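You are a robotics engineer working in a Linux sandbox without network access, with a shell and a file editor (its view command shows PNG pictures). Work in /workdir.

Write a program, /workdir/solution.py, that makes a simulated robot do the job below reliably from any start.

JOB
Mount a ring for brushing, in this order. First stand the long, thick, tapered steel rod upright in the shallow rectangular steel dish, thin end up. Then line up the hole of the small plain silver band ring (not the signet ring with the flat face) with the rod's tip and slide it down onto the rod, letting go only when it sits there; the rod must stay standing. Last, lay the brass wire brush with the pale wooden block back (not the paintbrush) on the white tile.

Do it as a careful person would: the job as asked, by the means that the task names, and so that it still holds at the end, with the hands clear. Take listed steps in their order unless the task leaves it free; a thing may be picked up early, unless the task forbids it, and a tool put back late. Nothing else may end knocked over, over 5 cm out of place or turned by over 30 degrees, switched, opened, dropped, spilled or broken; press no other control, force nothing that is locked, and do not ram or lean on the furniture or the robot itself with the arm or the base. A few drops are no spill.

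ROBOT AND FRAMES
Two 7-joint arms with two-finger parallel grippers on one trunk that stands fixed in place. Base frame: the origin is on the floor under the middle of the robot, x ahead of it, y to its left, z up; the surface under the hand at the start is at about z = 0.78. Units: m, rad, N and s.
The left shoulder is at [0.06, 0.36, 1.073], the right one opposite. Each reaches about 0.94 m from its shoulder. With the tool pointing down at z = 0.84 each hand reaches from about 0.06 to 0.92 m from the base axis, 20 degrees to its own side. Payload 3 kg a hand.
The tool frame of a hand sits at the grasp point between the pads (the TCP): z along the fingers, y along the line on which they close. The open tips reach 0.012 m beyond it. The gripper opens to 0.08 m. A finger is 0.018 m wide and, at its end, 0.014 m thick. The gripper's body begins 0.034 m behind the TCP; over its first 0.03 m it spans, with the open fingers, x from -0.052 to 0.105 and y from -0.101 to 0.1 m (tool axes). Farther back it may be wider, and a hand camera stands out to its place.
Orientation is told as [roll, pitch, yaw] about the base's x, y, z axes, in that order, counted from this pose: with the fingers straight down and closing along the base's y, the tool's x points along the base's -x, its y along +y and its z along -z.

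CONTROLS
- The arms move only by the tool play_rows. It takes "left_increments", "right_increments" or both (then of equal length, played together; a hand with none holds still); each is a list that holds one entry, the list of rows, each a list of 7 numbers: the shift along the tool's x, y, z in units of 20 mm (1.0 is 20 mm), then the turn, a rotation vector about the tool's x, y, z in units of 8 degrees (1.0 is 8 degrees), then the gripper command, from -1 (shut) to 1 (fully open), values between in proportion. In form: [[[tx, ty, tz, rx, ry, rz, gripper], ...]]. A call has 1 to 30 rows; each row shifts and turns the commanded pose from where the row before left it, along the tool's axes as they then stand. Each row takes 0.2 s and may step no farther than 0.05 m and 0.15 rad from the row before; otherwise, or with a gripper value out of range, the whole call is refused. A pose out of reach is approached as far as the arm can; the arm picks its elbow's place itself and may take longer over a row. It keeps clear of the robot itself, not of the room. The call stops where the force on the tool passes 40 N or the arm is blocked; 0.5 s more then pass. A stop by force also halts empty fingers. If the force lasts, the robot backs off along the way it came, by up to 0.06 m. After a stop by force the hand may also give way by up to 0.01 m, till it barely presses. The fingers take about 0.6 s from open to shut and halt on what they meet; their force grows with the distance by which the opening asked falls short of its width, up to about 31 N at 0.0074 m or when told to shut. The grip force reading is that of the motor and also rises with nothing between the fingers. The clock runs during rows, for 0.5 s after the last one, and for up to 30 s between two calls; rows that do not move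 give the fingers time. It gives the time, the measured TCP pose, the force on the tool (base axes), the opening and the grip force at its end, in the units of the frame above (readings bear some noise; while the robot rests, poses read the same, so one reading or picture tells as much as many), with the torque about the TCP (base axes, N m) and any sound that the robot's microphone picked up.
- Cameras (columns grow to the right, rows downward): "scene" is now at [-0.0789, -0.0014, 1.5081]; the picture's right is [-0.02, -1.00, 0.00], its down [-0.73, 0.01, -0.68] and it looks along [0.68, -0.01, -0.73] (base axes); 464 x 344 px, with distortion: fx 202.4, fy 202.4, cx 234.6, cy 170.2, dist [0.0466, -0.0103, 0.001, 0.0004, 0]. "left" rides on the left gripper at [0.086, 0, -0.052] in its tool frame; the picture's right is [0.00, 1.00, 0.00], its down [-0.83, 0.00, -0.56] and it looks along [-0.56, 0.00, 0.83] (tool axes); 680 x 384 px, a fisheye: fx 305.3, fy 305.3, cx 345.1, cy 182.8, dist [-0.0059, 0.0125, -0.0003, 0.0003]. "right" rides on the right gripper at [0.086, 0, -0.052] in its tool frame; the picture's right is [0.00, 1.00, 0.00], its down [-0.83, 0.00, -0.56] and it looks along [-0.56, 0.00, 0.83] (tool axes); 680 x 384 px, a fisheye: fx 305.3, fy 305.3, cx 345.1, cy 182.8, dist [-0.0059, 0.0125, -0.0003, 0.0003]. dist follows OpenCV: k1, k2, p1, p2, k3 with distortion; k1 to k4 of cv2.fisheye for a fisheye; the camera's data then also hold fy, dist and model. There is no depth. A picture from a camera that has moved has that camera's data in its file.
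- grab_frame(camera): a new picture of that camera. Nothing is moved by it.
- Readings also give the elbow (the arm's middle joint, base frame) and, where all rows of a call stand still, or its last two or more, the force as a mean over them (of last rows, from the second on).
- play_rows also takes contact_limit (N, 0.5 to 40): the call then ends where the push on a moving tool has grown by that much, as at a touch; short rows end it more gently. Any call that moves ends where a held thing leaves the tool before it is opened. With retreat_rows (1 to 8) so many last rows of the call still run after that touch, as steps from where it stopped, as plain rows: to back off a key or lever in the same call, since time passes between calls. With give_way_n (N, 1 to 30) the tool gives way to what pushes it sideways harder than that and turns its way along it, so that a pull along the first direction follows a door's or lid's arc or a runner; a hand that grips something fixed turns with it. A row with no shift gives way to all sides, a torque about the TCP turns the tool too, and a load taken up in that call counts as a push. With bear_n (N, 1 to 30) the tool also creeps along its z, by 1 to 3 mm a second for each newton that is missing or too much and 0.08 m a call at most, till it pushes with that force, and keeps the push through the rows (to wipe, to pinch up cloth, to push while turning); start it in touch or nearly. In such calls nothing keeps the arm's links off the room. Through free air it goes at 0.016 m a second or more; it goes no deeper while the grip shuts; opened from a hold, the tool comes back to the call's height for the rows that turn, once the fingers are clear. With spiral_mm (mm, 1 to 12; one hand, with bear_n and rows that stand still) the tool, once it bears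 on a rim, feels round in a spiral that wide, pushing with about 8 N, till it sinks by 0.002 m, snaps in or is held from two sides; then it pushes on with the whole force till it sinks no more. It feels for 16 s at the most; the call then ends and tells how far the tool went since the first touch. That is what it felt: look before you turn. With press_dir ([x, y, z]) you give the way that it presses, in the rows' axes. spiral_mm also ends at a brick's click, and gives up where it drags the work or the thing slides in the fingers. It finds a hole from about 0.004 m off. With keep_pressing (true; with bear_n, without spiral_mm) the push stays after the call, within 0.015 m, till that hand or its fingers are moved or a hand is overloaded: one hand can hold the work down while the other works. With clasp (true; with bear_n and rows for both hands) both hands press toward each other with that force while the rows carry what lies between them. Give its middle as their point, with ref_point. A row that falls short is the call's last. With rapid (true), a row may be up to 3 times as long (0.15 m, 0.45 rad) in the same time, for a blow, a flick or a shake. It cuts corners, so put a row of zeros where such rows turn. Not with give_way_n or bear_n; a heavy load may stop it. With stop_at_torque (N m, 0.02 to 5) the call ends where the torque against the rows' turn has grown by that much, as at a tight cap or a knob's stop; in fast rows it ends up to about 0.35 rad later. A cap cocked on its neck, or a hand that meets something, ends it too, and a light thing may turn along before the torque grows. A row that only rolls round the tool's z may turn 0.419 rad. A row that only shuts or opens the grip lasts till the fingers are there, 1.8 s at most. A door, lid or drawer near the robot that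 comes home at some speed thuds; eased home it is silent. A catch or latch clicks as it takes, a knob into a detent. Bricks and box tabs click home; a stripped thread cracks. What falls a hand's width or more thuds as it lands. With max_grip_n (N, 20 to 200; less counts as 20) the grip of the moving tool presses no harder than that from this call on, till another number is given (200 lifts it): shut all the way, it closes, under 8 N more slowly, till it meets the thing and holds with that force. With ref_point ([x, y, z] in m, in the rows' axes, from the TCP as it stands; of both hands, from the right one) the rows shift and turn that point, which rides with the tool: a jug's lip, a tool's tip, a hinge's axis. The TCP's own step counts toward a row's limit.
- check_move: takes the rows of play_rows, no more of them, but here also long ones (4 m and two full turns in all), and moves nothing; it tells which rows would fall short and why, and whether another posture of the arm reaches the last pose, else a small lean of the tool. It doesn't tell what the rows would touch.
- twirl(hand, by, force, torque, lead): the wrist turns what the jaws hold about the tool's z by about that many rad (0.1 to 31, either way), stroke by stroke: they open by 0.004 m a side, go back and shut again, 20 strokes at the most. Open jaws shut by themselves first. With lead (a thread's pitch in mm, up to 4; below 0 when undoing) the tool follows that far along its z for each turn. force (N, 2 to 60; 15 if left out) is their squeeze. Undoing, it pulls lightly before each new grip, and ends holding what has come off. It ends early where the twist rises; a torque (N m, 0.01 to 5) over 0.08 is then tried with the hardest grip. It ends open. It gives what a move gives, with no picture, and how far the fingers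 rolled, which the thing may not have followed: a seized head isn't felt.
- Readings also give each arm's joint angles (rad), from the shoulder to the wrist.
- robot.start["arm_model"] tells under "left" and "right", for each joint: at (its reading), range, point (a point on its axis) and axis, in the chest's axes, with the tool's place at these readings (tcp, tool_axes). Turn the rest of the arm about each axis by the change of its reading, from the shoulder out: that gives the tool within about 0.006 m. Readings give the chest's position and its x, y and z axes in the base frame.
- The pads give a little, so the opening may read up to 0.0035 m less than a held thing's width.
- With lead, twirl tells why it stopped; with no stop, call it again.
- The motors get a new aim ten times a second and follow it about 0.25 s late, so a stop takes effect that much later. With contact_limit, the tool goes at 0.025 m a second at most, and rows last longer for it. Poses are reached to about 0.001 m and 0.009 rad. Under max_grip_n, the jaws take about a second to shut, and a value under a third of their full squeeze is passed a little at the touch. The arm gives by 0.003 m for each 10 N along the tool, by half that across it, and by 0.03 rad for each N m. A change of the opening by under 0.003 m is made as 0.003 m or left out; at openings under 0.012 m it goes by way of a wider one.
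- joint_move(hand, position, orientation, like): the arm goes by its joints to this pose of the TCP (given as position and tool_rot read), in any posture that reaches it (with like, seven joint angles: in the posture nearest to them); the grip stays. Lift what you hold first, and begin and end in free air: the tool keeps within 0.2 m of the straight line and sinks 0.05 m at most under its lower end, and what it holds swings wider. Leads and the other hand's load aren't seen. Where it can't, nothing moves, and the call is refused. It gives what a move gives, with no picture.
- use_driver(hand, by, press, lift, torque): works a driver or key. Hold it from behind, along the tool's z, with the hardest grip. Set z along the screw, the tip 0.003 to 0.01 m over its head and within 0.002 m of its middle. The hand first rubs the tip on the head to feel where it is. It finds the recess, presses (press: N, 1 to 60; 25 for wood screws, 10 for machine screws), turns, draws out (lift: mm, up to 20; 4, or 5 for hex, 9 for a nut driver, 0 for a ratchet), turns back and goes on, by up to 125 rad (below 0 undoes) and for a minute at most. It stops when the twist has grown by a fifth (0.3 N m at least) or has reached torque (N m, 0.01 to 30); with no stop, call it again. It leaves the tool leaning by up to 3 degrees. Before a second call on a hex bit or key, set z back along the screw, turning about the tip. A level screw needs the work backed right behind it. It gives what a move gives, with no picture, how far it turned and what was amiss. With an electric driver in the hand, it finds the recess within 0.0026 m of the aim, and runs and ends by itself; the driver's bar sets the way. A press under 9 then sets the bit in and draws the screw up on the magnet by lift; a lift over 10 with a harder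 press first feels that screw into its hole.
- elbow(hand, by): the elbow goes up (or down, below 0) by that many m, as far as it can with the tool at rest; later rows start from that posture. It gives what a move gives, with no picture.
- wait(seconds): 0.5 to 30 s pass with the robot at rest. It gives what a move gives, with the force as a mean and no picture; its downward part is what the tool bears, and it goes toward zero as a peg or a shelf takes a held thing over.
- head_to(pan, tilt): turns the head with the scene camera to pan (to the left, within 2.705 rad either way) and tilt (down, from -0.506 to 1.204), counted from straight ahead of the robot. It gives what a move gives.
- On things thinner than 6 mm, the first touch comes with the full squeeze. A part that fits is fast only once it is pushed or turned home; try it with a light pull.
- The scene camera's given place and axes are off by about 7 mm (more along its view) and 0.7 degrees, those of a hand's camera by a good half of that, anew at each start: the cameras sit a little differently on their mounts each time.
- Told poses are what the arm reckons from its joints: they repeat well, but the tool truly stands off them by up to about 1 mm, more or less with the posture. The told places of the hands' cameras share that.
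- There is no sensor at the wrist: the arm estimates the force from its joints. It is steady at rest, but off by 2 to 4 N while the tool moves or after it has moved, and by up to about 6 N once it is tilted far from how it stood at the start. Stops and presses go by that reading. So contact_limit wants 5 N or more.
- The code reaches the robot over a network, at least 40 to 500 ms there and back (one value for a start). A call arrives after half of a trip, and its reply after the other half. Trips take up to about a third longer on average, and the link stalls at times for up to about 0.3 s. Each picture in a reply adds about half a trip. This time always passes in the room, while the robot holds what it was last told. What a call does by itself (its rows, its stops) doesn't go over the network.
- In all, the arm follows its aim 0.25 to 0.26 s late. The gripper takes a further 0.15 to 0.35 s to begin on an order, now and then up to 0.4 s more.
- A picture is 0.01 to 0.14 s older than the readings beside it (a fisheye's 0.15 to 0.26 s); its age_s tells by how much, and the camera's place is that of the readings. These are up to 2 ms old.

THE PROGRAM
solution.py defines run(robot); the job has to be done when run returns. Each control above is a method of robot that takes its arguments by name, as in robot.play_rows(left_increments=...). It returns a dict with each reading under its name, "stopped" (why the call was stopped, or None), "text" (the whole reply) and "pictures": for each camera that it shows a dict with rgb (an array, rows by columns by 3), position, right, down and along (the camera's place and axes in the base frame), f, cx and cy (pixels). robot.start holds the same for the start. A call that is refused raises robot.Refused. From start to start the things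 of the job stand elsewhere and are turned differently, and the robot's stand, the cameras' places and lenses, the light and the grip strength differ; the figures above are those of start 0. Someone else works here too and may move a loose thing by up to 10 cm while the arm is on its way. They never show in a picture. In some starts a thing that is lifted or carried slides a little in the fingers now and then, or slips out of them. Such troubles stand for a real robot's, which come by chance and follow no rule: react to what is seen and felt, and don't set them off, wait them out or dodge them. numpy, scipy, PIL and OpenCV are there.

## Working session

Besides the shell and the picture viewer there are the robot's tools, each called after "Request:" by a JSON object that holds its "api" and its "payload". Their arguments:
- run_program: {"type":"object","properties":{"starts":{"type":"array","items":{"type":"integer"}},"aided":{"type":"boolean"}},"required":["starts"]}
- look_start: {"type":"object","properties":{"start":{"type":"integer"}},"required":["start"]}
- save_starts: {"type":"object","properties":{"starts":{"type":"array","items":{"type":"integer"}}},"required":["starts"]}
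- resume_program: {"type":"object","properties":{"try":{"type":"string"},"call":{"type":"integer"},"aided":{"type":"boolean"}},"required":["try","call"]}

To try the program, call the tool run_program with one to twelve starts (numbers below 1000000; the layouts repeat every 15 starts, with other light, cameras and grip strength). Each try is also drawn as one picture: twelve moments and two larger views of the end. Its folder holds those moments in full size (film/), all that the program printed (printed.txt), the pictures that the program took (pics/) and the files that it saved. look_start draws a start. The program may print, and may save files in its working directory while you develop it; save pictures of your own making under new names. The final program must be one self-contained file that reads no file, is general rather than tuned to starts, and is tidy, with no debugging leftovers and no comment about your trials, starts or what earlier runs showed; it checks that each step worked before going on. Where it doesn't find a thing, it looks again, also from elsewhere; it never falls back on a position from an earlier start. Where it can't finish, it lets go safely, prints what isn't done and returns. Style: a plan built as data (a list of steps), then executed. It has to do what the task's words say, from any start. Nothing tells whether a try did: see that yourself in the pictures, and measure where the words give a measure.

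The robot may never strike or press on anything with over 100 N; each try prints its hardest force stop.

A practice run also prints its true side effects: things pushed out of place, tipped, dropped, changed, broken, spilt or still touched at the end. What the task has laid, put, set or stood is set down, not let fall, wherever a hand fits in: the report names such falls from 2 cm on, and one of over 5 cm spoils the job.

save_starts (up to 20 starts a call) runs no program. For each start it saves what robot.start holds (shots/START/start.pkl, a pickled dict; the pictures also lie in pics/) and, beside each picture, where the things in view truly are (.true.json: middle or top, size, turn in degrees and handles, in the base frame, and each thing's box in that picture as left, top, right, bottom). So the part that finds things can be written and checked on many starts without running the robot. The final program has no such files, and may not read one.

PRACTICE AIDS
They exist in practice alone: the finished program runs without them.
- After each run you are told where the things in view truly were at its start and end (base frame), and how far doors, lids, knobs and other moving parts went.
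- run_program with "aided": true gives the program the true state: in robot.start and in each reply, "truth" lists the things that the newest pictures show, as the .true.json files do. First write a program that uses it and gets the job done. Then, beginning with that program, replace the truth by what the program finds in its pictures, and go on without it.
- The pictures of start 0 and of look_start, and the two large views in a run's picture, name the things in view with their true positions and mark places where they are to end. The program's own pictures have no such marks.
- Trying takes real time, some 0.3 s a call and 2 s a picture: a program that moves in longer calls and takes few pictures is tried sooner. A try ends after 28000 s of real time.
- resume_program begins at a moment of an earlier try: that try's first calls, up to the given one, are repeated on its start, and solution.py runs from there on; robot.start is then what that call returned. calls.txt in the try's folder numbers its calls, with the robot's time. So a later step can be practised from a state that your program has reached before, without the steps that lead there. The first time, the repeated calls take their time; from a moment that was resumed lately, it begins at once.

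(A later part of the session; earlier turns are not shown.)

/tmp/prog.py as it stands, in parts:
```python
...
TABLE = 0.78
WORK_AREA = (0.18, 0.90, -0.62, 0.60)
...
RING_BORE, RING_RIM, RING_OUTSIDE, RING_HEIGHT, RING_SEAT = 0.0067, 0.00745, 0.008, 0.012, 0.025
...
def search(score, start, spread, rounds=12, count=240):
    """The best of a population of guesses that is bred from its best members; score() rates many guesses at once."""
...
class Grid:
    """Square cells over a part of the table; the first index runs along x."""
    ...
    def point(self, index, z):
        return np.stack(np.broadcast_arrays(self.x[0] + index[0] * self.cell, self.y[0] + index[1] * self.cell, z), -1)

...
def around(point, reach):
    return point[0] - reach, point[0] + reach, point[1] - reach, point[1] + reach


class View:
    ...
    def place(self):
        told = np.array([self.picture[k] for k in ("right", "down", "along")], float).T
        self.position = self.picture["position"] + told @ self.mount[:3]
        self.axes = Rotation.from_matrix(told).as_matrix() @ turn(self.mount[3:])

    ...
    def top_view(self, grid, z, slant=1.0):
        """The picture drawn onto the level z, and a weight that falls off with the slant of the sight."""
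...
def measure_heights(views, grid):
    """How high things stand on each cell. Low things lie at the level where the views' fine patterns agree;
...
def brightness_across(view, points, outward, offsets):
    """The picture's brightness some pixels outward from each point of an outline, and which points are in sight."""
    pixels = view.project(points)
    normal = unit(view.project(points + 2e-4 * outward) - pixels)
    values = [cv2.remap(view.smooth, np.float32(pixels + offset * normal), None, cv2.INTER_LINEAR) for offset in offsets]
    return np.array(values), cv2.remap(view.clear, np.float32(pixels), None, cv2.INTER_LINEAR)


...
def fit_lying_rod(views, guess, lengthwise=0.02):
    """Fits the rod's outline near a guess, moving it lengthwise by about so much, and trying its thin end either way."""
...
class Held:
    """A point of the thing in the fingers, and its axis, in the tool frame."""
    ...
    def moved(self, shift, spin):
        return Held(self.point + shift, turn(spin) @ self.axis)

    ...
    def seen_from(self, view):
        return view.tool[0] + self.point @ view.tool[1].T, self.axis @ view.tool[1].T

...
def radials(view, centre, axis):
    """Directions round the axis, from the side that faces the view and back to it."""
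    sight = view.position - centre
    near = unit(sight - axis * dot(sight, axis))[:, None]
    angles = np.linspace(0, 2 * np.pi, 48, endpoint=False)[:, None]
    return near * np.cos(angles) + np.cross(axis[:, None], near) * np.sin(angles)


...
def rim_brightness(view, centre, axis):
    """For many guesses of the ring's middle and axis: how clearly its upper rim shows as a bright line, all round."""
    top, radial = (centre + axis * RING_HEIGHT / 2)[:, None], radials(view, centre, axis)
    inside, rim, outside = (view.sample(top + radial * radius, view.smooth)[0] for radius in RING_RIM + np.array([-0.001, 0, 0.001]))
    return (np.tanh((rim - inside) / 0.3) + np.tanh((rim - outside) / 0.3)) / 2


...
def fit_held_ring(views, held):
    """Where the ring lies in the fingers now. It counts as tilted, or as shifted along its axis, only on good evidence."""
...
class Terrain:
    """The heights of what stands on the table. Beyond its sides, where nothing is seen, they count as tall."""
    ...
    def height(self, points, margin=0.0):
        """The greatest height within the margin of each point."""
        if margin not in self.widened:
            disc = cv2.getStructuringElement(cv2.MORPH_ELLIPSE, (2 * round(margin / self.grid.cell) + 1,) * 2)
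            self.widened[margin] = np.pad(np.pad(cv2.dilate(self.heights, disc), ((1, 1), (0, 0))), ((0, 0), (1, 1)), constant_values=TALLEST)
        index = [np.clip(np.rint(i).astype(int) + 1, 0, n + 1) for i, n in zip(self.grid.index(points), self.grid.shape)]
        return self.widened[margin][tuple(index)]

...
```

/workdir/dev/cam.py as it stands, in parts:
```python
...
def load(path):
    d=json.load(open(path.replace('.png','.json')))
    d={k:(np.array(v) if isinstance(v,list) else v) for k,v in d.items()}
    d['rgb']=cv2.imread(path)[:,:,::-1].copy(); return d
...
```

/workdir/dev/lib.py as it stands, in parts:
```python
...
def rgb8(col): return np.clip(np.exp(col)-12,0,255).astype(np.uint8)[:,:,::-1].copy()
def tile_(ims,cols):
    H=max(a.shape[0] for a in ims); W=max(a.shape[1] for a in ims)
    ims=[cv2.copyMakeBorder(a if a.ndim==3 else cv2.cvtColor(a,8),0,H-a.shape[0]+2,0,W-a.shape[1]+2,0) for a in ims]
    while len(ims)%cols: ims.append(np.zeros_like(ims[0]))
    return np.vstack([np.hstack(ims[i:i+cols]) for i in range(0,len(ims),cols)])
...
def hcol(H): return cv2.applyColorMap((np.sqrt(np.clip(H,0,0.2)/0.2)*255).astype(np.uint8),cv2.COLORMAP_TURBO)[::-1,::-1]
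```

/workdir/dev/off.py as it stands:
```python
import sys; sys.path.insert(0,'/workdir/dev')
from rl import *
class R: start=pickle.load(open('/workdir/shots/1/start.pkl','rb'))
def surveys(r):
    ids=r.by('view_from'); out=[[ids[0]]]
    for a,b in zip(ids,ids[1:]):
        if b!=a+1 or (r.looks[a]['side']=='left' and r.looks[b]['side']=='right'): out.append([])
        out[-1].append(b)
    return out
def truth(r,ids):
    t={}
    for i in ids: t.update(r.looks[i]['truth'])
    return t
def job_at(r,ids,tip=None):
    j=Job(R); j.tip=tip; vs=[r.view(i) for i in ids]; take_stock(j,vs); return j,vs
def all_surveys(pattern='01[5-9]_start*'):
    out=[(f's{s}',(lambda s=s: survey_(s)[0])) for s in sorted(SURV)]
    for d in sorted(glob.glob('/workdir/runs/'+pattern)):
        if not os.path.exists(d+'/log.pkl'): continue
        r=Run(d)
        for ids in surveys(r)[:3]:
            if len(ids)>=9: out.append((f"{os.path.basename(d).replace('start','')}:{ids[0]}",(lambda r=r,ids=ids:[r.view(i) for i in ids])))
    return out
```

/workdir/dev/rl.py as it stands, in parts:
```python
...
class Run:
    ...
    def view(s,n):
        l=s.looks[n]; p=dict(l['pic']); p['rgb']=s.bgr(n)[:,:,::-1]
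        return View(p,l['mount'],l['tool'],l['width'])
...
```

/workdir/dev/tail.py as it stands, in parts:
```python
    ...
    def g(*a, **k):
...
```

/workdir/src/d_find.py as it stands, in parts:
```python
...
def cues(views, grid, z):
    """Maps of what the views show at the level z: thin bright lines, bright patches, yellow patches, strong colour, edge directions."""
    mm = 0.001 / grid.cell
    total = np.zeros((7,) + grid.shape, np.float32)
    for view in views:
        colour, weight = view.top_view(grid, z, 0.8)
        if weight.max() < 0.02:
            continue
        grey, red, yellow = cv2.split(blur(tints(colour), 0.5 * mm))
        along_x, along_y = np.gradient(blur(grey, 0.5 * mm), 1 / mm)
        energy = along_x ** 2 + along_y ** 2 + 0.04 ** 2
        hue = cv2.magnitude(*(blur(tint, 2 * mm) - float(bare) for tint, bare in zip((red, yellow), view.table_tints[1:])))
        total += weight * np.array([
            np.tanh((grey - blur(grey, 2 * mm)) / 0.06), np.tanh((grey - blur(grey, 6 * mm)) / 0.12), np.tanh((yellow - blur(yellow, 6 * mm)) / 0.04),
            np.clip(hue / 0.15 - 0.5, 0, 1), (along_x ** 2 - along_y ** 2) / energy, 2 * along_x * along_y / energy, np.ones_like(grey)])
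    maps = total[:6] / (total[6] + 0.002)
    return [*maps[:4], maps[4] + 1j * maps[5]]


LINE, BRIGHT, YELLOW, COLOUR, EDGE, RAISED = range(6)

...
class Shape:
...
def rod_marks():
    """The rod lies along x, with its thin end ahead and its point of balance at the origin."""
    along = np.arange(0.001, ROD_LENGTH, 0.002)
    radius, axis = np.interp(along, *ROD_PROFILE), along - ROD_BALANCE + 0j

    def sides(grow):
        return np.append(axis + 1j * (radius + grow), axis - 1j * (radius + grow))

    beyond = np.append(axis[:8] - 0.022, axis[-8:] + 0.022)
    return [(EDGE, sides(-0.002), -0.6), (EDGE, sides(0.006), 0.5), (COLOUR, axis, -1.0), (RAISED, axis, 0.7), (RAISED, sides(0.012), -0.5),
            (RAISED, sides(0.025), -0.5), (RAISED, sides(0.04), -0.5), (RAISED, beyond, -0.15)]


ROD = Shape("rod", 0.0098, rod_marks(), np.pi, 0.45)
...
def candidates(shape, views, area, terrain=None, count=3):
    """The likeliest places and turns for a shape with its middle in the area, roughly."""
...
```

View /tmp/a.png

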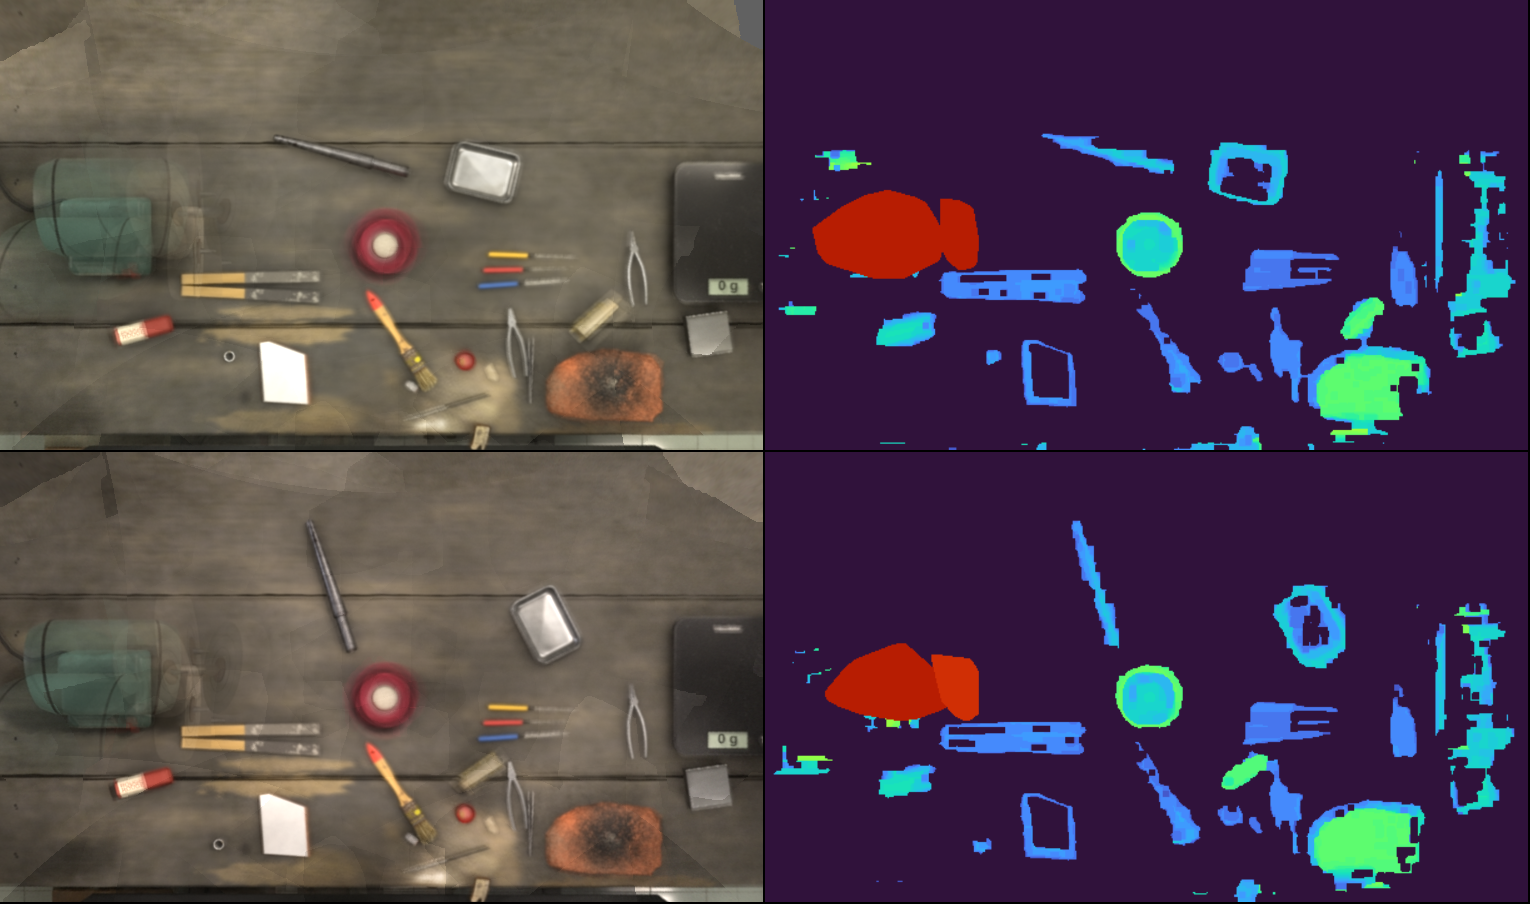

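```bash
cd /workdir; python3 - <<'E'
p='src/d_find.py'; s=open(p).read()
s=s.replace('''thin bright lines, bright patches, yellow patches, strong colour, edge directions."""''','''thin bright lines, bright and yellow patches, strong colour, blackness, edge directions."""''')
s=s.replace("np.zeros((7,) + grid.shape","np.zeros((8,) + grid.shape")
s=s.replace("""            np.clip(hue / 0.15 - 0.5, 0, 1), (along_x""","""            np.clip(hue / 0.15 - 0.5, 0, 1), np.clip((view.table_tints[0] - grey) / 0.3 - 1, 0, 1),
            (along_x""")
s=s.replace("""    maps = total[:6] / (total[6] + 0.002)
    return [*maps[:4], maps[4] + 1j * maps[5]]""","""    maps = total[:7] / (total[7] + 0.002)
    return [*maps[:5], maps[5] + 1j * maps[6]]""")
s=s.replace("LINE, BRIGHT, YELLOW, COLOUR, EDGE, RAISED = range(6)","LINE, BRIGHT, YELLOW, COLOUR, BLACK, EDGE, RAISED = range(7)")
s=s.replace("(RAISED, sides(0.04), -0.5), (RAISED, beyond, -0.15)]","(RAISED, sides(0.04), -0.5), (RAISED, beyond, -0.15), (BLACK, sides(0.025), -1.2)]")
open(p,'w').write(s)
E
cat > /tmp/t.py <<'E'
from off import *
A=all_surveys(); k=int(sys.argv[1])
for name,f in A[k::4]:
    vs=f(); T=Terrain(np.load(f'/tmp/c/H_{name}.npy'))
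    print(name,[(round(float(g.score),2),round(float(fit_lying_rod(vs,g).score),2),g.place[:2].round(2).tolist()) for g in candidates(ROD,vs,WORK_AREA,T,2)],flush=True)
E
(dev/py /tmp/t.py 0 & dev/py /tmp/t.py 1; wait) 2>&1 | sort
cat > /tmp/t.py <<'E'
from off import *
r=Run('016_start40'); ims=[]
for ids in surveys(r)[-2:]:
    vs=[r.view(i) for i in ids]; H=Terrain(measure_heights(vs,Terrain.grid)); g=Grid(around((0.337,-0.086),0.1),0.0005)
    for z in (0.02,0.03):
        tot=0;W=0
        for v in vs:
            c,w=v.top_view(g,TABLE+z,0.8); tot=tot+(c-v.table_tints[0])*w[...,None]; W=W+w
        ims.append(rgb8(tot/(W[...,None]+1e-6)+4.5)[::-1,::-1])
    ims.append(hcol(H.height(g.point(np.indices(g.shape),0))))
print(truth(r,ids)['brush'])
cv2.imwrite('/tmp/a.png',tile_(ims,3))
E
dev/py /tmp/t.py
```

```text
015_30:0 [(0.75, 0.66, [0.67, 0.06]), (0.28, 0.27, [0.7, -0.23])]
015_7:0 [(0.66, 0.64, [0.64, 0.01]), (0.31, 0.27, [0.61, -0.26])]
016_32:0 [(0.65, 0.61, [0.61, 0.07]), (0.29, 0.25, [0.6, -0.26])]
016_33:44 [(0.25, 0.22, [0.66, -0.21]), (0.24, 0.24, [0.55, -0.27])]
016_35:0 [(0.76, 0.56, [0.65, 0.07]), (0.3, 0.31, [0.67, -0.36])]
016_36:0 [(0.53, 0.55, [0.66, -0.15]), (0.29, 0.31, [0.61, -0.37])]
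016_36:26 [(0.26, 0.31, [0.61, -0.37]), (0.2, 0.29, [0.66, 0.11])]
016_40:18 [(0.77, 0.54, [0.69, 0.09]), (0.33, 0.3, [0.61, -0.31])]
016_40:36 [(0.81, 0.54, [0.69, 0.09]), (0.3, 0.26, [0.61, -0.31])]
016_41:40 [(0.7, 0.52, [0.65, 0.04]), (0.41, 0.35, [0.56, -0.48])]
s15 [(0.67, 0.59, [0.67, 0.06]), (0.27, 0.25, [0.74, -0.17])]
s16 [(0.72, 0.64, [0.64, 0.08]), (0.38, 0.31, [0.66, -0.36])]
s19 [(0.78, 0.63, [0.69, 0.03]), (0.38, 0.3, [0.72, -0.35])]
s20 [(0.69, 0.56, [0.65, 0.07]), (0.32, 0.32, [0.67, -0.37])]
s23 [(0.72, 0.66, [0.67, -0.1]), (0.29, 0.3, [0.72, -0.3])]
s24 [(0.78, 0.62, [0.65, 0.05]), (0.34, 0.35, [0.66, -0.36])]
s29 [(0.65, 0.56, [0.66, -0.15]), (0.37, 0.29, [0.59, -0.33])]
{'name': 'brass wire brush', 'centre': [0.337, -0.086, 0.797], 'size': [0.08, 0.025, 0.036], 'yaw': -111.0, 'tilt': 83, 'foot_top_z': [0.779, 0.816]}
```

View /tmp/a.png

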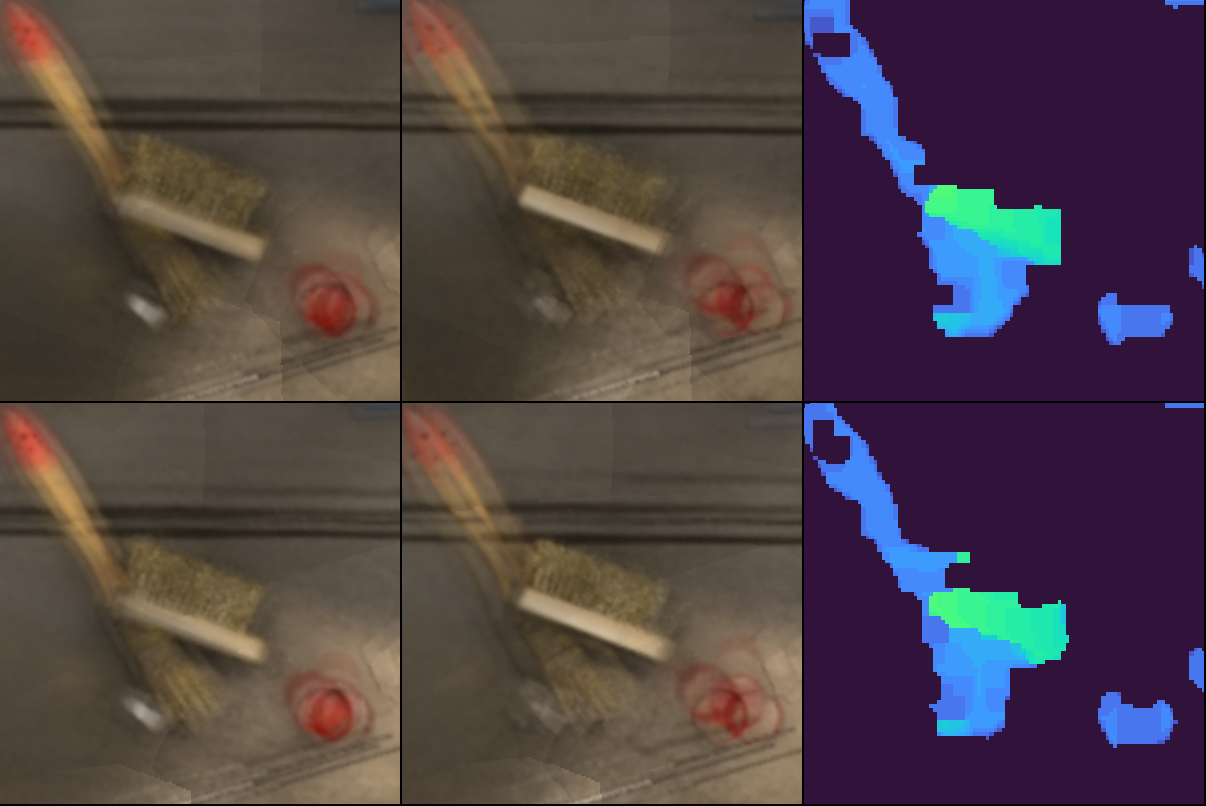

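```bash
cd /workdir; ls runs/016_start35; grep -E "take_ring|go R|STOP|Could|locate ring" runs/016_start35/log.txt | cut -c1-210 | sed -n 6,40p; grep -E "go |Could|REFUSED" runs/016_start33/log.txt | cut -c1-200
cat > /tmp/t.py <<'E'
from off import *
r=Run('016_start35'); ims=[]
for ids in surveys(r)[1:4]:
    vs=[r.view(i) for i in ids]; H=Terrain(measure_heights(vs,Terrain.grid)); g=Grid(around((0.478,0.174),0.06),0.0004)
    tot=0;W=0
    for v in vs:
        c,w=v.top_view(g,TABLE+0.007,0.8); tot=tot+(c-v.table_tints[0])*w[...,None]; W=W+w
    ims.append(rgb8(tot/(W[...,None]+1e-6)+4.5)[::-1,::-1])
    ims.append(hcol(H.height(g.point(np.indices(g.shape),0))*5))
    print(np.round(H.height(np.array([[x,0.14,0] for x in np.arange(0.41,0.48,0.002)]))*1000))
cv2.imwrite('/tmp/a.png',tile_(ims,6))
E
dev/py /tmp/t.py
```

```text
calls.txt
film
film.png
log.pkl
log.txt
pics
printed.txt
solution.py
   go Route(left m0.55 d0.2 az-129 q[ 0.04  0.55  0.42  1.76 -0.03  0.92 -1.83]) clock 233.9
   go Route(left m-0.42 d5.93 az-20 q[ 0.55  0.57  0.29  1.72 -1.39  0.44 -1.56]) clock 280.4
  STOP call 216 play_rows stopped in row 25 (left hand): the force on the tool changed by as much as was asked; the  [([0.6079, -0.3135, 0.8925], [-1.9, 0.7, -1.3], 0.0195)]
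   go Route(left m-1.51 d0.78 az50 q[ 0.63  0.16 -0.01  2.49 -1.18  0.86 -0.67]) clock 307.0
  look 45 call 233 take_ring [0.4778 0.1741 0.8464] w 0.0296 {'ring': ([0.478, 0.174, 0.786], 0, -2.0)}
   locate ring -> Found([0.4789 0.1749 0.792 ] yaw25.9 s1.39) 0.0s
  look 46 call 236 take_ring [0.4784 0.1751 0.8169] w 0.0296 {'ring': ([0.478, 0.174, 0.786], 0, -2.0)}
   locate ring -> Found([0.4791 0.1746 0.792 ] yaw-0.3 s1.29) 0.0s
  STOP call 238 play_rows stopped in row 11 (left hand): the force on the tool changed by as much as was asked; the  [([0.4791, 0.1749, 0.8019], [-2.8, 0.3, 3.8], 0.0296)]
Could not slide the ring onto the rod: the fingers met something on the way down
   locate ring -> Found([0.4781 0.1741 0.792 ] yaw-3.4 s1.17) 2.9s
   go Route(left m-2.68 d0.78 az70 q[ 0.78  0.24 -0.13  2.36 -0.86  1.03 -0.63]) clock 425.9
  look 65 call 335 take_ring [0.4777 0.1744 0.8466] w 0.0299 {'ring': ([0.478, 0.174, 0.786], 0, -2.0)}
   locate ring -> Found([0.4785 0.1753 0.792 ] yaw-0.8 s1.39) 0.0s
  look 66 call 338 take_ring [0.4785 0.1756 0.8167] w 0.0299 {'ring': ([0.478, 0.174, 0.786], 0, -2.0)}
   locate ring -> Found([0.4788 0.1755 0.792 ] yaw16.2 s1.24) 0.0s
  STOP call 340 play_rows stopped in row 11 (left hand): the force on the tool changed by as much as was asked; the  [([0.4794, 0.1753, 0.8019], [-1.6, -1.4, 2.9], 0.0296)]
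Could not slide the ring onto the rod: the fingers met something on the way down
   locate ring -> Found([0.478  0.1741 0.792 ] yaw48.5 s1.18) 2.0s
   go Route(left m-1.29 d0.78 az10 q[-0.21  0.09  0.66  2.61 -2.01  0.52 -0.64]) clock 570.1
  look 85 call 437 take_ring [0.4785 0.1745 0.8464] w 0.0302 {'ring': ([0.478, 0.174, 0.786], 0, -2.0)}
   locate ring -> Found([0.4789 0.174  0.792 ] yaw16.0 s1.34) 0.0s
  look 86 call 440 take_ring [0.479  0.1736 0.8163] w 0.0302 {'ring': ([0.478, 0.174, 0.786], 0, -2.0)}
   locate ring -> Found([0.4791 0.1737 0.792 ] yaw49.2 s1.30) 0.0s
   go Route(left m-0.42 d5.76 az-30 q[ 0.52  0.7   0.43  1.4  -1.03  0.5  -2.13]) clock 612.4
  STOP call 468 play_rows stopped in row 30 (left hand): the force on the tool changed by as much as was asked; the  [([0.6152, -0.3165, 0.9901], [-1.1, -1.2, 2.5], 0.0156)]
   go Route(left m-0.29 d[0. 0.] az15 q[ 0.96  0.45  0.32  1.98 -0.2   0.74 -1.47]) clock 648.7
   go Route(left m-0.92 dNone az175 q[-0.23 -0.66  1.18  2.9   0.94  0.78  0.15]) clock 665.5
  STOP call 496 play_rows stopped in row 23 (left hand): the force on the tool changed by as much as was asked; the  [([0.2978, 0.1472, 0.8159], [-2.8, 0.1, 2.6], 0.0221)]
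   go Route(left m0.49 d0.2 az-161 q[ 0.23  0.68  0.23  1.48 -0.01  1.15 -2.4 ]) clock 118.7
   go Route(left m-0.50 d6.11 az-10 q[ 0.57  0.48  0.28  1.83 -1.39  0.55 -1.4 ]) clock 173.8
   go Route(right m0.60 d0.78 az130 q[ 1.25  0.52 -0.14  1.96  1.31  0.79  0.97]) clock 206.9
Could not slide the ring onto the rod: the ring is not to be seen
   go Route(right m-0.22 d0.78 az20 q[ 1.41  0.67 -0.22  1.75 -1.16  0.5  -1.23]) clock 363.9
  REFUSED 226 joint_move it found no way there; nothing moved
Could not slide the ring onto the rod: it found no way there; nothing moved
   go Route(left m0.55 d0.78 az100 q[-0.56 -0.12  1.09  2.77 -0.56  1.04 -0.46]) clock 527.8
   go Route(left m-0.37 d5.93 az-20 q[ 0.63  0.56  0.23  1.56 -1.01  0.5  -1.92]) clock 580.4
   go Route(right m-0.30 d[0.  0.5] az124 q[-0.51 -0.1   0.91  2.68  0.82  0.82  0.71]) clock 628.6
   go Route(right m-0.18 dNone az-176 q[0.77 0.44 0.27 1.95 0.33 1.09 0.77]) clock 660.2
[0. 0. 0. 4. 6. 6. 6. 6. 6. 6. 6. 6. 6. 6. 6. 6. 8. 8. 8. 8. 6. 6. 6. 6. 6. 6. 6. 6. 6. 0. 0. 0. 0. 0. 0.]
[0. 0. 0. 4. 6. 6. 4. 4. 4. 4. 4. 6. 6. 6. 6. 6. 6. 8. 8. 8. 6. 6. 6. 6. 6. 6. 6. 8. 8. 0. 0. 0. 0. 0. 0.]
[0. 0. 0. 2. 6. 6. 6. 6. 6. 6. 6. 6. 6. 6. 6. 6. 6. 8. 8. 8. 6. 6. 6. 6. 6. 8. 8. 8. 8. 0. 0. 0. 0. 0. 0.]
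```

View /tmp/a.png

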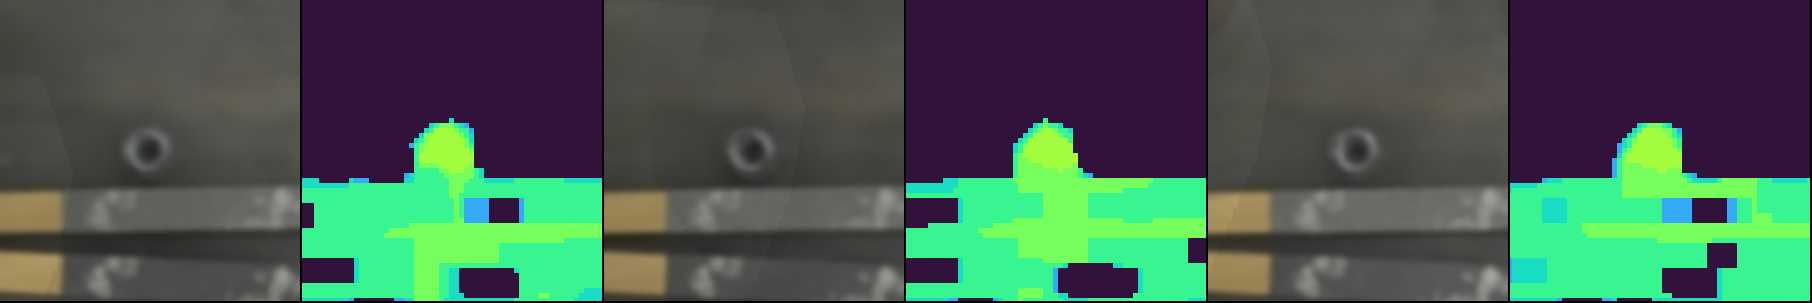

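```bash
cd /workdir; grep -h -B3 "slipped" runs/016_start*/log.txt | grep -E "STOP|SETB|look|go" | cut -c1-420; grep -h "STOP" runs/01[56]_start*/log.txt | cut -c18-125 | sed 's/row [0-9]*//; s/(.* hand)//' | sort | uniq -c
```

```text
  look 19 call 96 take_rod [0.6502 0.0701 0.8295] w 0.0499 {'rod': ([0.653, 0.073, 0.79], 2, -128.0)}
  STOP call 100 play_rows stopped in row 5 (left hand): the held thing left the tool; the commanded pose is now the  [([0.6513, 0.0701, 0.8144], [-1.3, -0.7, 2.4], 0.0)]
  SETBACK call 100 left the thing slipped out of the fingers aim [0.6507 0.0702 0.8145] pose [0.6513 0.0701 0.8144] [ 0.38   0.705  0.045  1.723  0.236  0.78  -1.988] w 0.0 clock: 136.3 left_position: [0.6513, 0.0701, 0.8144] left_tool_rot: [-0.002, -0.201, -2.231] left_contact_force: [-1.3, -0.7, 2.4] left_moment: [-0.02, -0.25, 0.03] left_gripper_width: 0.0 left_grip_f
   go Route(left m-0.20 dNone az-110 q[ 0.56  0.39 -0.05  2.16  0.72  0.65  1.14]) clock 879.8
  STOP call 521 joint_move stopped (left hand): the held thing left the tool; the commanded pose is now the measured  [([0.5444, 0.0269, 1.0117], [-2.4, 0.3, -1.9], 0.0)]
  SETBACK call 521 left the thing slipped out of the fingers aim [0.5373 0.0545 1.0062] pose [0.5444 0.0269 1.0117] [ 0.592  0.157 -0.068  2.054  0.438  0.909  0.958] w 0.0 clock: 892.1 left_position: [0.5444, 0.0269, 1.0117] left_tool_rot: [-0.18, 0.288, 0.676] left_contact_force: [-2.4, 0.3, -1.9] left_moment: [0.11, -0.26, 0.06] left_gripper_width: 0.0 left_grip_force
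   go failed: the thing slipped out of the fingers
   go Route(right m-0.21 dNone az-176 q[ 1.02  0.43 -0.01  1.94  0.44  1.13  0.67]) clock 1141.0
  STOP call 669 joint_move stopped (right hand): the held thing left the tool; the commanded pose is now the measured [([0.3884, -0.1759, 0.901], [2.1, 1.2, -0.8], 0.0)]
  SETBACK call 669 right the thing slipped out of the fingers aim [ 0.3483 -0.0786  0.8989] pose [ 0.3884 -0.1759  0.901 ] [ 0.497 -0.012  0.11   2.545 -0.305  0.998 -0.342] w 0.0 clock: 1144.4 left_position: [0.2996, 0.6022, 1.1485] left_tool_rot: [0.0, 0.0, 0.7] left_contact_force: [-2.0, 4.4, -2.5] left_moment: [-0.19, -0.23, 0.11] left_gripper_width: 0.08 left_grip_force: 0
   go failed: the thing slipped out of the fingers
      2 lay_rows stopped in  : the force on the tool changed by as much as was asked; the  [([0.297
      1 lay_rows stopped in  : the force on the tool changed by as much as was asked; the  [([0.298
      2 lay_rows stopped in  : the force on the tool changed by as much as was asked; the  [([0.299
      1 lay_rows stopped in  : the force on the tool changed by as much as was asked; the  [([0.300
      2 lay_rows stopped in  : the force on the tool changed by as much as was asked; the  [([0.479
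      1 lay_rows stopped in  : the force on the tool changed by as much as was asked; the  [([0.564
      1 lay_rows stopped in  : the force on the tool changed by as much as was asked; the  [([0.594
      1 lay_rows stopped in  : the force on the tool changed by as much as was asked; the  [([0.597
      4 lay_rows stopped in  : the force on the tool changed by as much as was asked; the  [([0.599
      1 lay_rows stopped in  : the force on the tool changed by as much as was asked; the  [([0.607
      1 lay_rows stopped in  : the force on the tool changed by as much as was asked; the  [([0.613
      1 lay_rows stopped in  : the force on the tool changed by as much as was asked; the  [([0.615
      1 lay_rows stopped in  : the force on the tool changed by as much as was asked; the  [([0.620
      1 lay_rows stopped in  : the force on the tool changed by as much as was asked; the  [([0.636
      1 lay_rows stopped in  : the force on the tool changed by as much as was asked; the  [([0.641
      1 lay_rows stopped in  : the force on the tool changed by as much as was asked; the  [([0.658
      1 lay_rows stopped in  : the force on the tool changed by as much as was asked; the  [([0.662
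      1 lay_rows stopped in  : the force on the tool changed by as much as was asked; the [([0.296
      1 lay_rows stopped in  : the force on the tool changed by as much as was asked; the [([0.298
      1 lay_rows stopped in  : the force on the tool changed by as much as was asked; the [([0.558
      1 lay_rows stopped in  : the force on the tool changed by as much as was asked; the [([0.596
      1 lay_rows stopped in  : the force on the tool changed by as much as was asked; the [([0.605
      1 lay_rows stopped in  : the force on the tool changed by as much as was asked; the [([0.611
      1 lay_rows stopped in  : the force on the tool changed by as much as was asked; the [([0.613
      1 lay_rows stopped in  : the force on the tool changed by as much as was asked; the [([0.640
      1 lay_rows stopped in  : the force on the tool changed by as much as was asked; the [([0.645
      1 lay_rows stopped in  : the force on the tool changed by as much as was asked; the [([0.649
      1 lay_rows stopped in  : the force on the tool changed by as much as was asked; the [([0.655
      1 lay_rows stopped in  : the force on the tool changed by as much as was asked; the [([0.656
      1 lay_rows stopped in  : the force on the tool changed by as much as was asked; the [([0.659
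      1 lay_rows stopped in  : the force on the tool passed its limit at 47 N (the reading [([0.3, 
      1 lay_rows stopped in  : the held thing left the tool; the commanded pose is now the  [([0.651
      1 oint_move stopped : the held thing left the tool; the commanded pose is now the measured  [([0.54
      1 oint_move stopped : the held thing left the tool; the commanded pose is now the measured [([0.38
```

```bash
cd /workdir; cat dev/t_ring.py; cat > /tmp/t.py <<'E'
from off import *
cases=[]
for d in sorted(glob.glob('/workdir/runs/01[3-9]_start*')):
    if not os.path.exists(d+'/log.pkl'): continue
    r=Run(d); first=None
    for name,a,res in r.calls:
        if name=='fit_held_ring':
            ids=a[0][1] if a[0][0]=='VS' else [a[0][1]]
            T=[(np.array(r.looks[i]['truth']['ring']['centre'])-r.looks[i]['tool'][0])@r.looks[i]['tool'][1] for i in ids if 'ring' in r.looks[i]['truth']]
            h=Held(**a[1][1])
            if first is None or abs(first.axis@h.axis)<0.95: first=h
            if T: cases.append((os.path.basename(d),d,ids,first,np.mean(T,0),r.looks[ids[0]]['truth']['ring'].get('tilt')))
pickle.dump(cases,open('/tmp/ringcases.pkl','wb'))
for n,d,ids,h,T,t in cases:
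    r=Run(d); f=fit_held_ring([r.view(i) for i in ids],h); e=(f.point-T)*1000; ac=np.cross(h.axis,[0,1,0])
    print(n,ids,'axis',h.axis.round(2),'slid',(np.array([(T-h.point)@h.axis,(T-h.point)@ac])*1000).round(1),'tilt',t,'err axial,across,y',np.round([e@h.axis,e@ac,e[1]],1),'fit tilt %.1f'%np.degrees(np.arccos(min(1,f.axis@h.axis))))
E
dev/py /tmp/t.py
```

```text
import sys; sys.path.insert(0,'/workdir/dev')
from rl import *
_s=prog.search; last=[0]
def s2(*a,**k):
    r=_s(*a,**k); last[0]=max(last[0],r[1]); return r
prog.search=s2
for d in sys.argv[1:]:
    r=Run(d)
    cs=[c for c in r.calls if c[0]=='fit_held_ring']
    if not cs: continue
    c=cs[0]; held=Held(**c[1][1][1]); ns=c[1][0][1]
    perp=np.cross((0,1,0),held.axis); B=np.array([perp,(0,1,0),held.axis])
    tr=[(np.array(r.looks[n]['truth']['ring']['centre'])-r.looks[n]['tool'][0])@r.looks[n]['tool'][1] for n in ns if 'ring' in r.looks[n]['truth']]
    print(d,'true-nominal (perp,y,axis)',(B@(np.mean(tr,0)-held.point)*1000).round(2) if tr else None,'tilt',[r.looks[n]['truth'].get('ring',{}).get('tilt') for n in ns])
    for q in [[n] for n in ns[:3]]+[ns]:
        last[0]=0; h=fit_held_ring([r.view(n) for n in q],held)
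        print('   ',(B@(h.point-held.point)*1000).round(2),'tilt %.1f'%np.degrees(np.cross(held.axis,h.axis)[1]),'%.2f'%last[0],end='')
    print()
014_start0 [33, 34, 35, 36, 37] axis [ 0.56  0.   -0.83] slid [-0.1  0.2] tilt 0 err axial,across,y [-0.3 -1.3  0.1] fit tilt 0.8
014_start16 [33, 34, 35, 36, 37] axis [ 0.7  -0.   -0.71] slid [ 0.4 -0.7] tilt 0 err axial,across,y [-0.1 -0.2  0. ] fit tilt 0.6
015_start30 [27, 28, 29] axis [ 0.7  -0.   -0.71] slid [0.3 1. ] tilt 0 err axial,across,y [-0.3 -0.2  1.9] fit tilt 0.3
015_start30 [30] axis [ 0.7  -0.   -0.71] slid [0.4 1.4] tilt 1 err axial,across,y [ 0.2 -0.1  2. ] fit tilt 1.2
015_start30 [31] axis [ 0.7  -0.   -0.71] slid [-0.  1.] tilt 7 err axial,across,y [ 0.2 -0.2  0.9] fit tilt 0.6
015_start30 [32] axis [ 0.7  -0.   -0.71] slid [0.3 1.3] tilt 1 err axial,across,y [ 0.3 -0.3  1.5] fit tilt 0.9
015_start31 [27, 28, 29] axis [ 0.7   0.   -0.71] slid [ 0.2 -1.3] tilt 0 err axial,across,y [-0.1  0.5  0.4] fit tilt 0.5
015_start31 [30] axis [ 0.7   0.   -0.71] slid [-0.3 -1.6] tilt 0 err axial,across,y [ 3.8  2.4 -0.1] fit tilt 8.4
015_start4 [28, 29, 30] axis [ 0.71  0.   -0.71] slid [ 0.4 -0.6] tilt 1 err axial,across,y [-0.4 -1.4 -0.6] fit tilt 0.5
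015_start4 [31] axis [ 0.71  0.   -0.71] slid [ 0.9 -0.3] tilt 2 err axial,across,y [-1.1 -1.9 -1. ] fit tilt 0.4
015_start7 [27, 28, 29] axis [ 0.7  -0.   -0.71] slid [0.  0.5] tilt 0 err axial,across,y [-0.5 -2.1 -0.1] fit tilt 1.4
015_start7 [30] axis [ 0.7  -0.   -0.71] slid [0.1 0.1] tilt 3 err axial,across,y [-6.7 -3.2 -0.5] fit tilt 1.1
016_start32 [27, 28, 29] axis [ 0.56 -0.   -0.83] slid [ 0.3 -1.4] tilt 0 err axial,across,y [-0.6  0.4  0.3] fit tilt 1.2
016_start33 [64, 65, 66] axis [ 0.7   0.   -0.71] slid [-0.2 -0.5] tilt 0 err axial,across,y [ 0.1  0.5 -0.1] fit tilt 0.2
016_start35 [87, 88, 89] axis [ 0.7  -0.   -0.71] slid [-2.  -0.7] tilt 0 err axial,across,y [ 1.4  0.2 -0.2] fit tilt 0.0
016_start36 [46, 47, 48] axis [ 0.7   0.   -0.71] slid [ 0.4 -0.9] tilt 0 err axial,across,y [ 0.  -0.5  1.1] fit tilt 0.6
016_start39 [28, 29, 30] axis [ 0.7   0.   -0.71] slid [-0.1 -1.6] tilt 0 err axial,across,y [ 0.2 -0.8  2. ] fit tilt 0.8
016_start40 [82, 83, 84] axis [ 0.39  0.   -0.92] slid [-4.9  0.8] tilt 2 err axial,across,y [-7.8 -5.2  1.8] fit tilt 1.0
016_start40 [85, 86, 87] axis [ 0.39  0.   -0.92] slid [-5.5  0.6] tilt 2 err axial,across,y [-6.6 -4.4  1.7] fit tilt 0.9
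016_start40 [88, 89, 90] axis [ 0.39  0.   -0.92] slid [-6.2  0.5] tilt 2 err axial,across,y [-6.4 -3.9  1.6] fit tilt 1.1
016_start40 [91, 92, 93] axis [ 0.39  0.   -0.92] slid [-6.6  0.3] tilt 3 err axial,across,y [-6.3 -3.6  1.3] fit tilt 1.3
016_start40 [114, 115, 116] axis [ 0.39  0.   -0.92] slid [-0.4 -0. ] tilt 0 err axial,across,y [ 0.  -1.  -0.2] fit tilt 1.2
```

```bash
cd /workdir; cat > /tmp/t.py <<'E'
from off import *
cases=[c for c in pickle.load(open('/tmp/ringcases.pkl','rb')) if len(c[2])>=3]
VS=[[Run(c[1]).view(i) for i in c[2][:3]] for c in cases]
def mk(wn,wf,w2,w4,w5,w6,rout=0.0081,rin=RING_BORE,px=1.0,absd=False):
    def ring_score(view, centre, axis):
        line, radial = rim_brightness(view, centre, axis), radials(view, centre, axis)
        near=np.r_[-14:15]; far=np.r_[15:34]
        total=wn*line[:,near].mean(1)+wf*line[:,far].mean(1)
        for w,level, radius, way, arc in ((w5,-0.5, rin, 1, range(17, 32)), (w2,0.5, rin, 1, range(-7, 8)), (w4,0.5, rout, -1, range(14, 35)),(w6,-0.5,rout,-1,range(-8,9))):
            if not w: continue
            points = (centre + axis * level * RING_HEIGHT)[:, None] + radius * radial[:, arc]
            (behind, metal), _ = brightness_across(view, points, way * radial[:, arc], (-px, px))
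            t=np.tanh((metal - behind) / 0.4)
            total += w * t.mean(1)
        return total
    return ring_score
def fit(views,held,sc,doubtw):
    def guess(x): return held.moved(x[..., :3], x[..., 3:] * (0, 1, 0))
    def score(x):
        doubt = doubtw * np.tanh((x[:, :3] @ held.axis / 0.002) ** 2) + 0.08 * np.tanh((x[:, 3] / 0.05) ** 2)
        return sum(sc(view, *guess(x).seen_from(view)) for view in views) / len(views) - doubt
    best, value = max((search(score, np.zeros(4), [0.006, 0.002, 0.006, tilt], 18, 400) for tilt in (0.02, 0.4)), key=lambda fit: fit[1])
    return guess(best),value
for p in eval(sys.argv[1]):
    sc=mk(*p); out=[]
    for c,vs in zip(cases,VS):
        f,v=fit(vs,c[3],sc,0.0); out.append(((f.point-c[4])@c[3].axis*1000,np.degrees(np.arccos(min(1,f.axis@c[3].axis))),v))
    out=np.array(out); print(p,'\n  ax',out[:,0].round(1),'\n  tilt',out[:,1].round(0),'minscore %.2f'%out[:,2].min(),flush=True)
E
(dev/py /tmp/t.py "[(0.6,0.4,0.4,0.4,0.4,0,0.008),(0.6,0.0,0.4,0.6,0.4,0,0.008),(0.6,0.0,0.4,0.6,0.4,0.3,0.008)]" & dev/py /tmp/t.py "[(0.6,0.1,0.4,0.8,0.2,0.0,0.008),(0.6,0.0,0.4,0.6,0.4,0.3,0.0078),(0.4,0.0,0.5,0.6,0.3,0.2,0.008,0.0067,1.5)]"; wait) 2>&1
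```

```text
(0.6, 0.1, 0.4, 0.8, 0.2, 0.0, 0.008) 
  ax [-0.8  0.9 -0.3  0.   0.5 -0.9 -1.4 -0.2 -0.2  1.5  0.3 -7.1 -6.  -5.9 -5.6  0.2] 
  tilt [1. 0. 0. 0. 0. 1. 1. 0. 1. 0. 1. 1. 1. 1. 1. 1.] minscore 1.02
(0.6, 0.4, 0.4, 0.4, 0.4, 0, 0.008) 
  ax [-1.1  0.9 -0.3  0.1 -0.5 -1.  -1.4 -0.4 -0.3  0.9  0.3 -7.9 -6.6 -6.3 -6.2 -0.7] 
  tilt [1. 1. 0. 0. 1. 2. 1. 0. 1. 0. 1. 1. 1. 1. 1. 1.] minscore 0.98
(0.6, 0.0, 0.4, 0.6, 0.4, 0, 0.008) 
  ax [-0.9  0.9 -0.2  0.1  0.4 -1.2 -1.4 -0.  -0.2  1.6  0.1 -7.2 -6.  -6.  -5.7  0.4] 
  tilt [1. 1. 0. 0. 0. 2. 1. 0. 1. 0. 1. 1. 1. 1. 1. 1.] minscore 0.93
(0.6, 0.0, 0.4, 0.6, 0.4, 0.3, 0.0078) 
  ax [ 1.4  2.5  1.6  1.5  1.8  0.3  0.8  2.   1.9  3.   1.5 -5.8 -4.5 -4.7 -4.1  1.8] 
  tilt [0. 0. 0. 0. 0. 1. 1. 0. 0. 0. 0. 1. 1. 1. 1. 1.] minscore 0.96
(0.4, 0.0, 0.5, 0.6, 0.3, 0.2, 0.008, 0.0067, 1.5) 
  ax [-0.2  1.3 -0.7  0.1  0.2 -1.  -0.8  0.   0.5  1.3  0.5 -6.  -5.4 -5.4 -5.3  0.1] 
  tilt [0. 0. 0. 0. 0. 1. 1. 0. 0. 0. 0. 0. 0. 1. 1. 1.] minscore 1.04
(0.6, 0.0, 0.4, 0.6, 0.4, 0.3, 0.008) 
  ax [-0.1  1.3  0.4  0.3  0.4 -0.9 -0.6  0.4  0.2  1.4  0.4 -6.8 -5.6 -5.7 -5.2  0.5] 
  tilt [1. 0. 0. 0. 0. 1. 1. 0. 0. 0. 0. 1. 1. 1. 1. 1.] minscore 0.99
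```

```bash
cd /workdir; python3 - <<'E'
s=open('/tmp/t.py').read()
s=s.replace("px=1.0,absd=False","px=1.0,w3=0,ws=0")
s=s.replace("        return total\n","""        if w3:
            arc=range(14,35); points = (centre + axis * 0.5 * RING_HEIGHT)[:, None] + rin * radial[:, arc]
            (a, b), _ = brightness_across(view, points, radial[:, arc], (-px, px))
            total += w3*np.abs(np.tanh((a-b)/0.4)).mean(1)
        if ws:
            for k in (12,36):
                points = centre[:,None] + axis[:,None]*np.linspace(-0.5,0.5,8)[:,None]*RING_HEIGHT + rout*radial[:,k:k+1]
                (a, b), _ = brightness_across(view, points, radial[:, k:k+1], (-px, px))
                total += ws/2*np.abs(np.tanh((a-b)/0.3).mean(1))
        return total
""")
open('/tmp/t.py','w').write(s)
E
(dev/py /tmp/t.py "[(0.4,0.0,0.5,0.4,0.3,0.2,0.008,0.0067,1.2,0.4),(0.4,0.0,0.5,0.3,0.3,0.3,0.008,0.0067,1.0,0.5),(0.4,0.0,0.5,0.4,0.3,0.3,0.008,0.0067,1.2,0.4,0.3)]" & dev/py /tmp/t.py "[(0.6,0.2,0.5,0.3,0.3,0.3,0.008,0.0067,1.0,0.4),(0.4,0.0,0.5,0.5,0.3,0.3,0.008,0.0067,1.2,0.0,0.5),(0.6,0.2,0.5,0.3,0.3,0.3,0.008,0.0069,1.0,0.4,0.3)]"; wait) 2>&1
```

```text
(0.4, 0.0, 0.5, 0.4, 0.3, 0.2, 0.008, 0.0067, 1.2, 0.4) 
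  ax [ 0.3  2.1  0.7  1.2  0.4  0.5  0.3  1.1  1.   1.8  1.2 -3.9 -3.9 -3.8 -4.2  0.3] 
  tilt [0. 0. 0. 0. 0. 1. 1. 0. 0. 0. 0. 0. 1. 1. 1. 1.] minscore 1.00
(0.6, 0.2, 0.5, 0.3, 0.3, 0.3, 0.008, 0.0067, 1.0, 0.4) 
  ax [ 0.1  2.   1.   1.2 -0.1  0.1  0.3  0.9  0.5  1.4  1.1 -6.  -5.5 -5.2 -5.1  0.2] 
  tilt [0. 0. 0. 0. 0. 1. 1. 0. 0. 0. 0. 0. 1. 1. 1. 1.] minscore 1.05
(0.4, 0.0, 0.5, 0.3, 0.3, 0.3, 0.008, 0.0067, 1.0, 0.5) 
  ax [ 0.6  2.2  1.4  1.5  0.4  1.6  0.8  1.4  1.1  1.9  1.4 -0.2  1.1 -9.3 -3.3  0.7] 
  tilt [ 0.  0.  0.  0.  0.  1.  1.  0.  0.  0.  0.  0.  0. 28.  1.  1.] minscore 0.95
(0.4, 0.0, 0.5, 0.5, 0.3, 0.3, 0.008, 0.0067, 1.2, 0.0, 0.5) 
  ax [-0.2  1.5  0.8  1.3  0.6 -1.5 -1.1  3.  -0.6  3.5  0.5 -7.3 -6.4 -6.9 -5.9 -0.3] 
  tilt [1. 0. 0. 0. 0. 1. 1. 0. 0. 0. 0. 1. 1. 1. 1. 1.] minscore 1.32
(0.4, 0.0, 0.5, 0.4, 0.3, 0.3, 0.008, 0.0067, 1.2, 0.4, 0.3) 
  ax [ 0.2  2.1  0.9  1.6  0.5 -0.3  0.   2.4 -0.2  2.5  1.8 -5.1 -5.2 -9.  -5.2  0. ] 
  tilt [ 0.  0.  0.  0.  0.  1.  1.  0.  0.  0.  0.  1.  1. 28.  1.  1.] minscore 1.23
(0.6, 0.2, 0.5, 0.3, 0.3, 0.3, 0.008, 0.0069, 1.0, 0.4, 0.3) 
  ax [-0.6  0.9  0.4  0.8 -0.7 -1.  -0.8 -1.  -1.   1.1  0.3 -6.5 -5.8 -6.1 -5.5 -0.5] 
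  tilt [0. 0. 0. 0. 0. 1. 0. 0. 0. 0. 0. 0. 0. 1. 1. 1.] minscore 1.26
```

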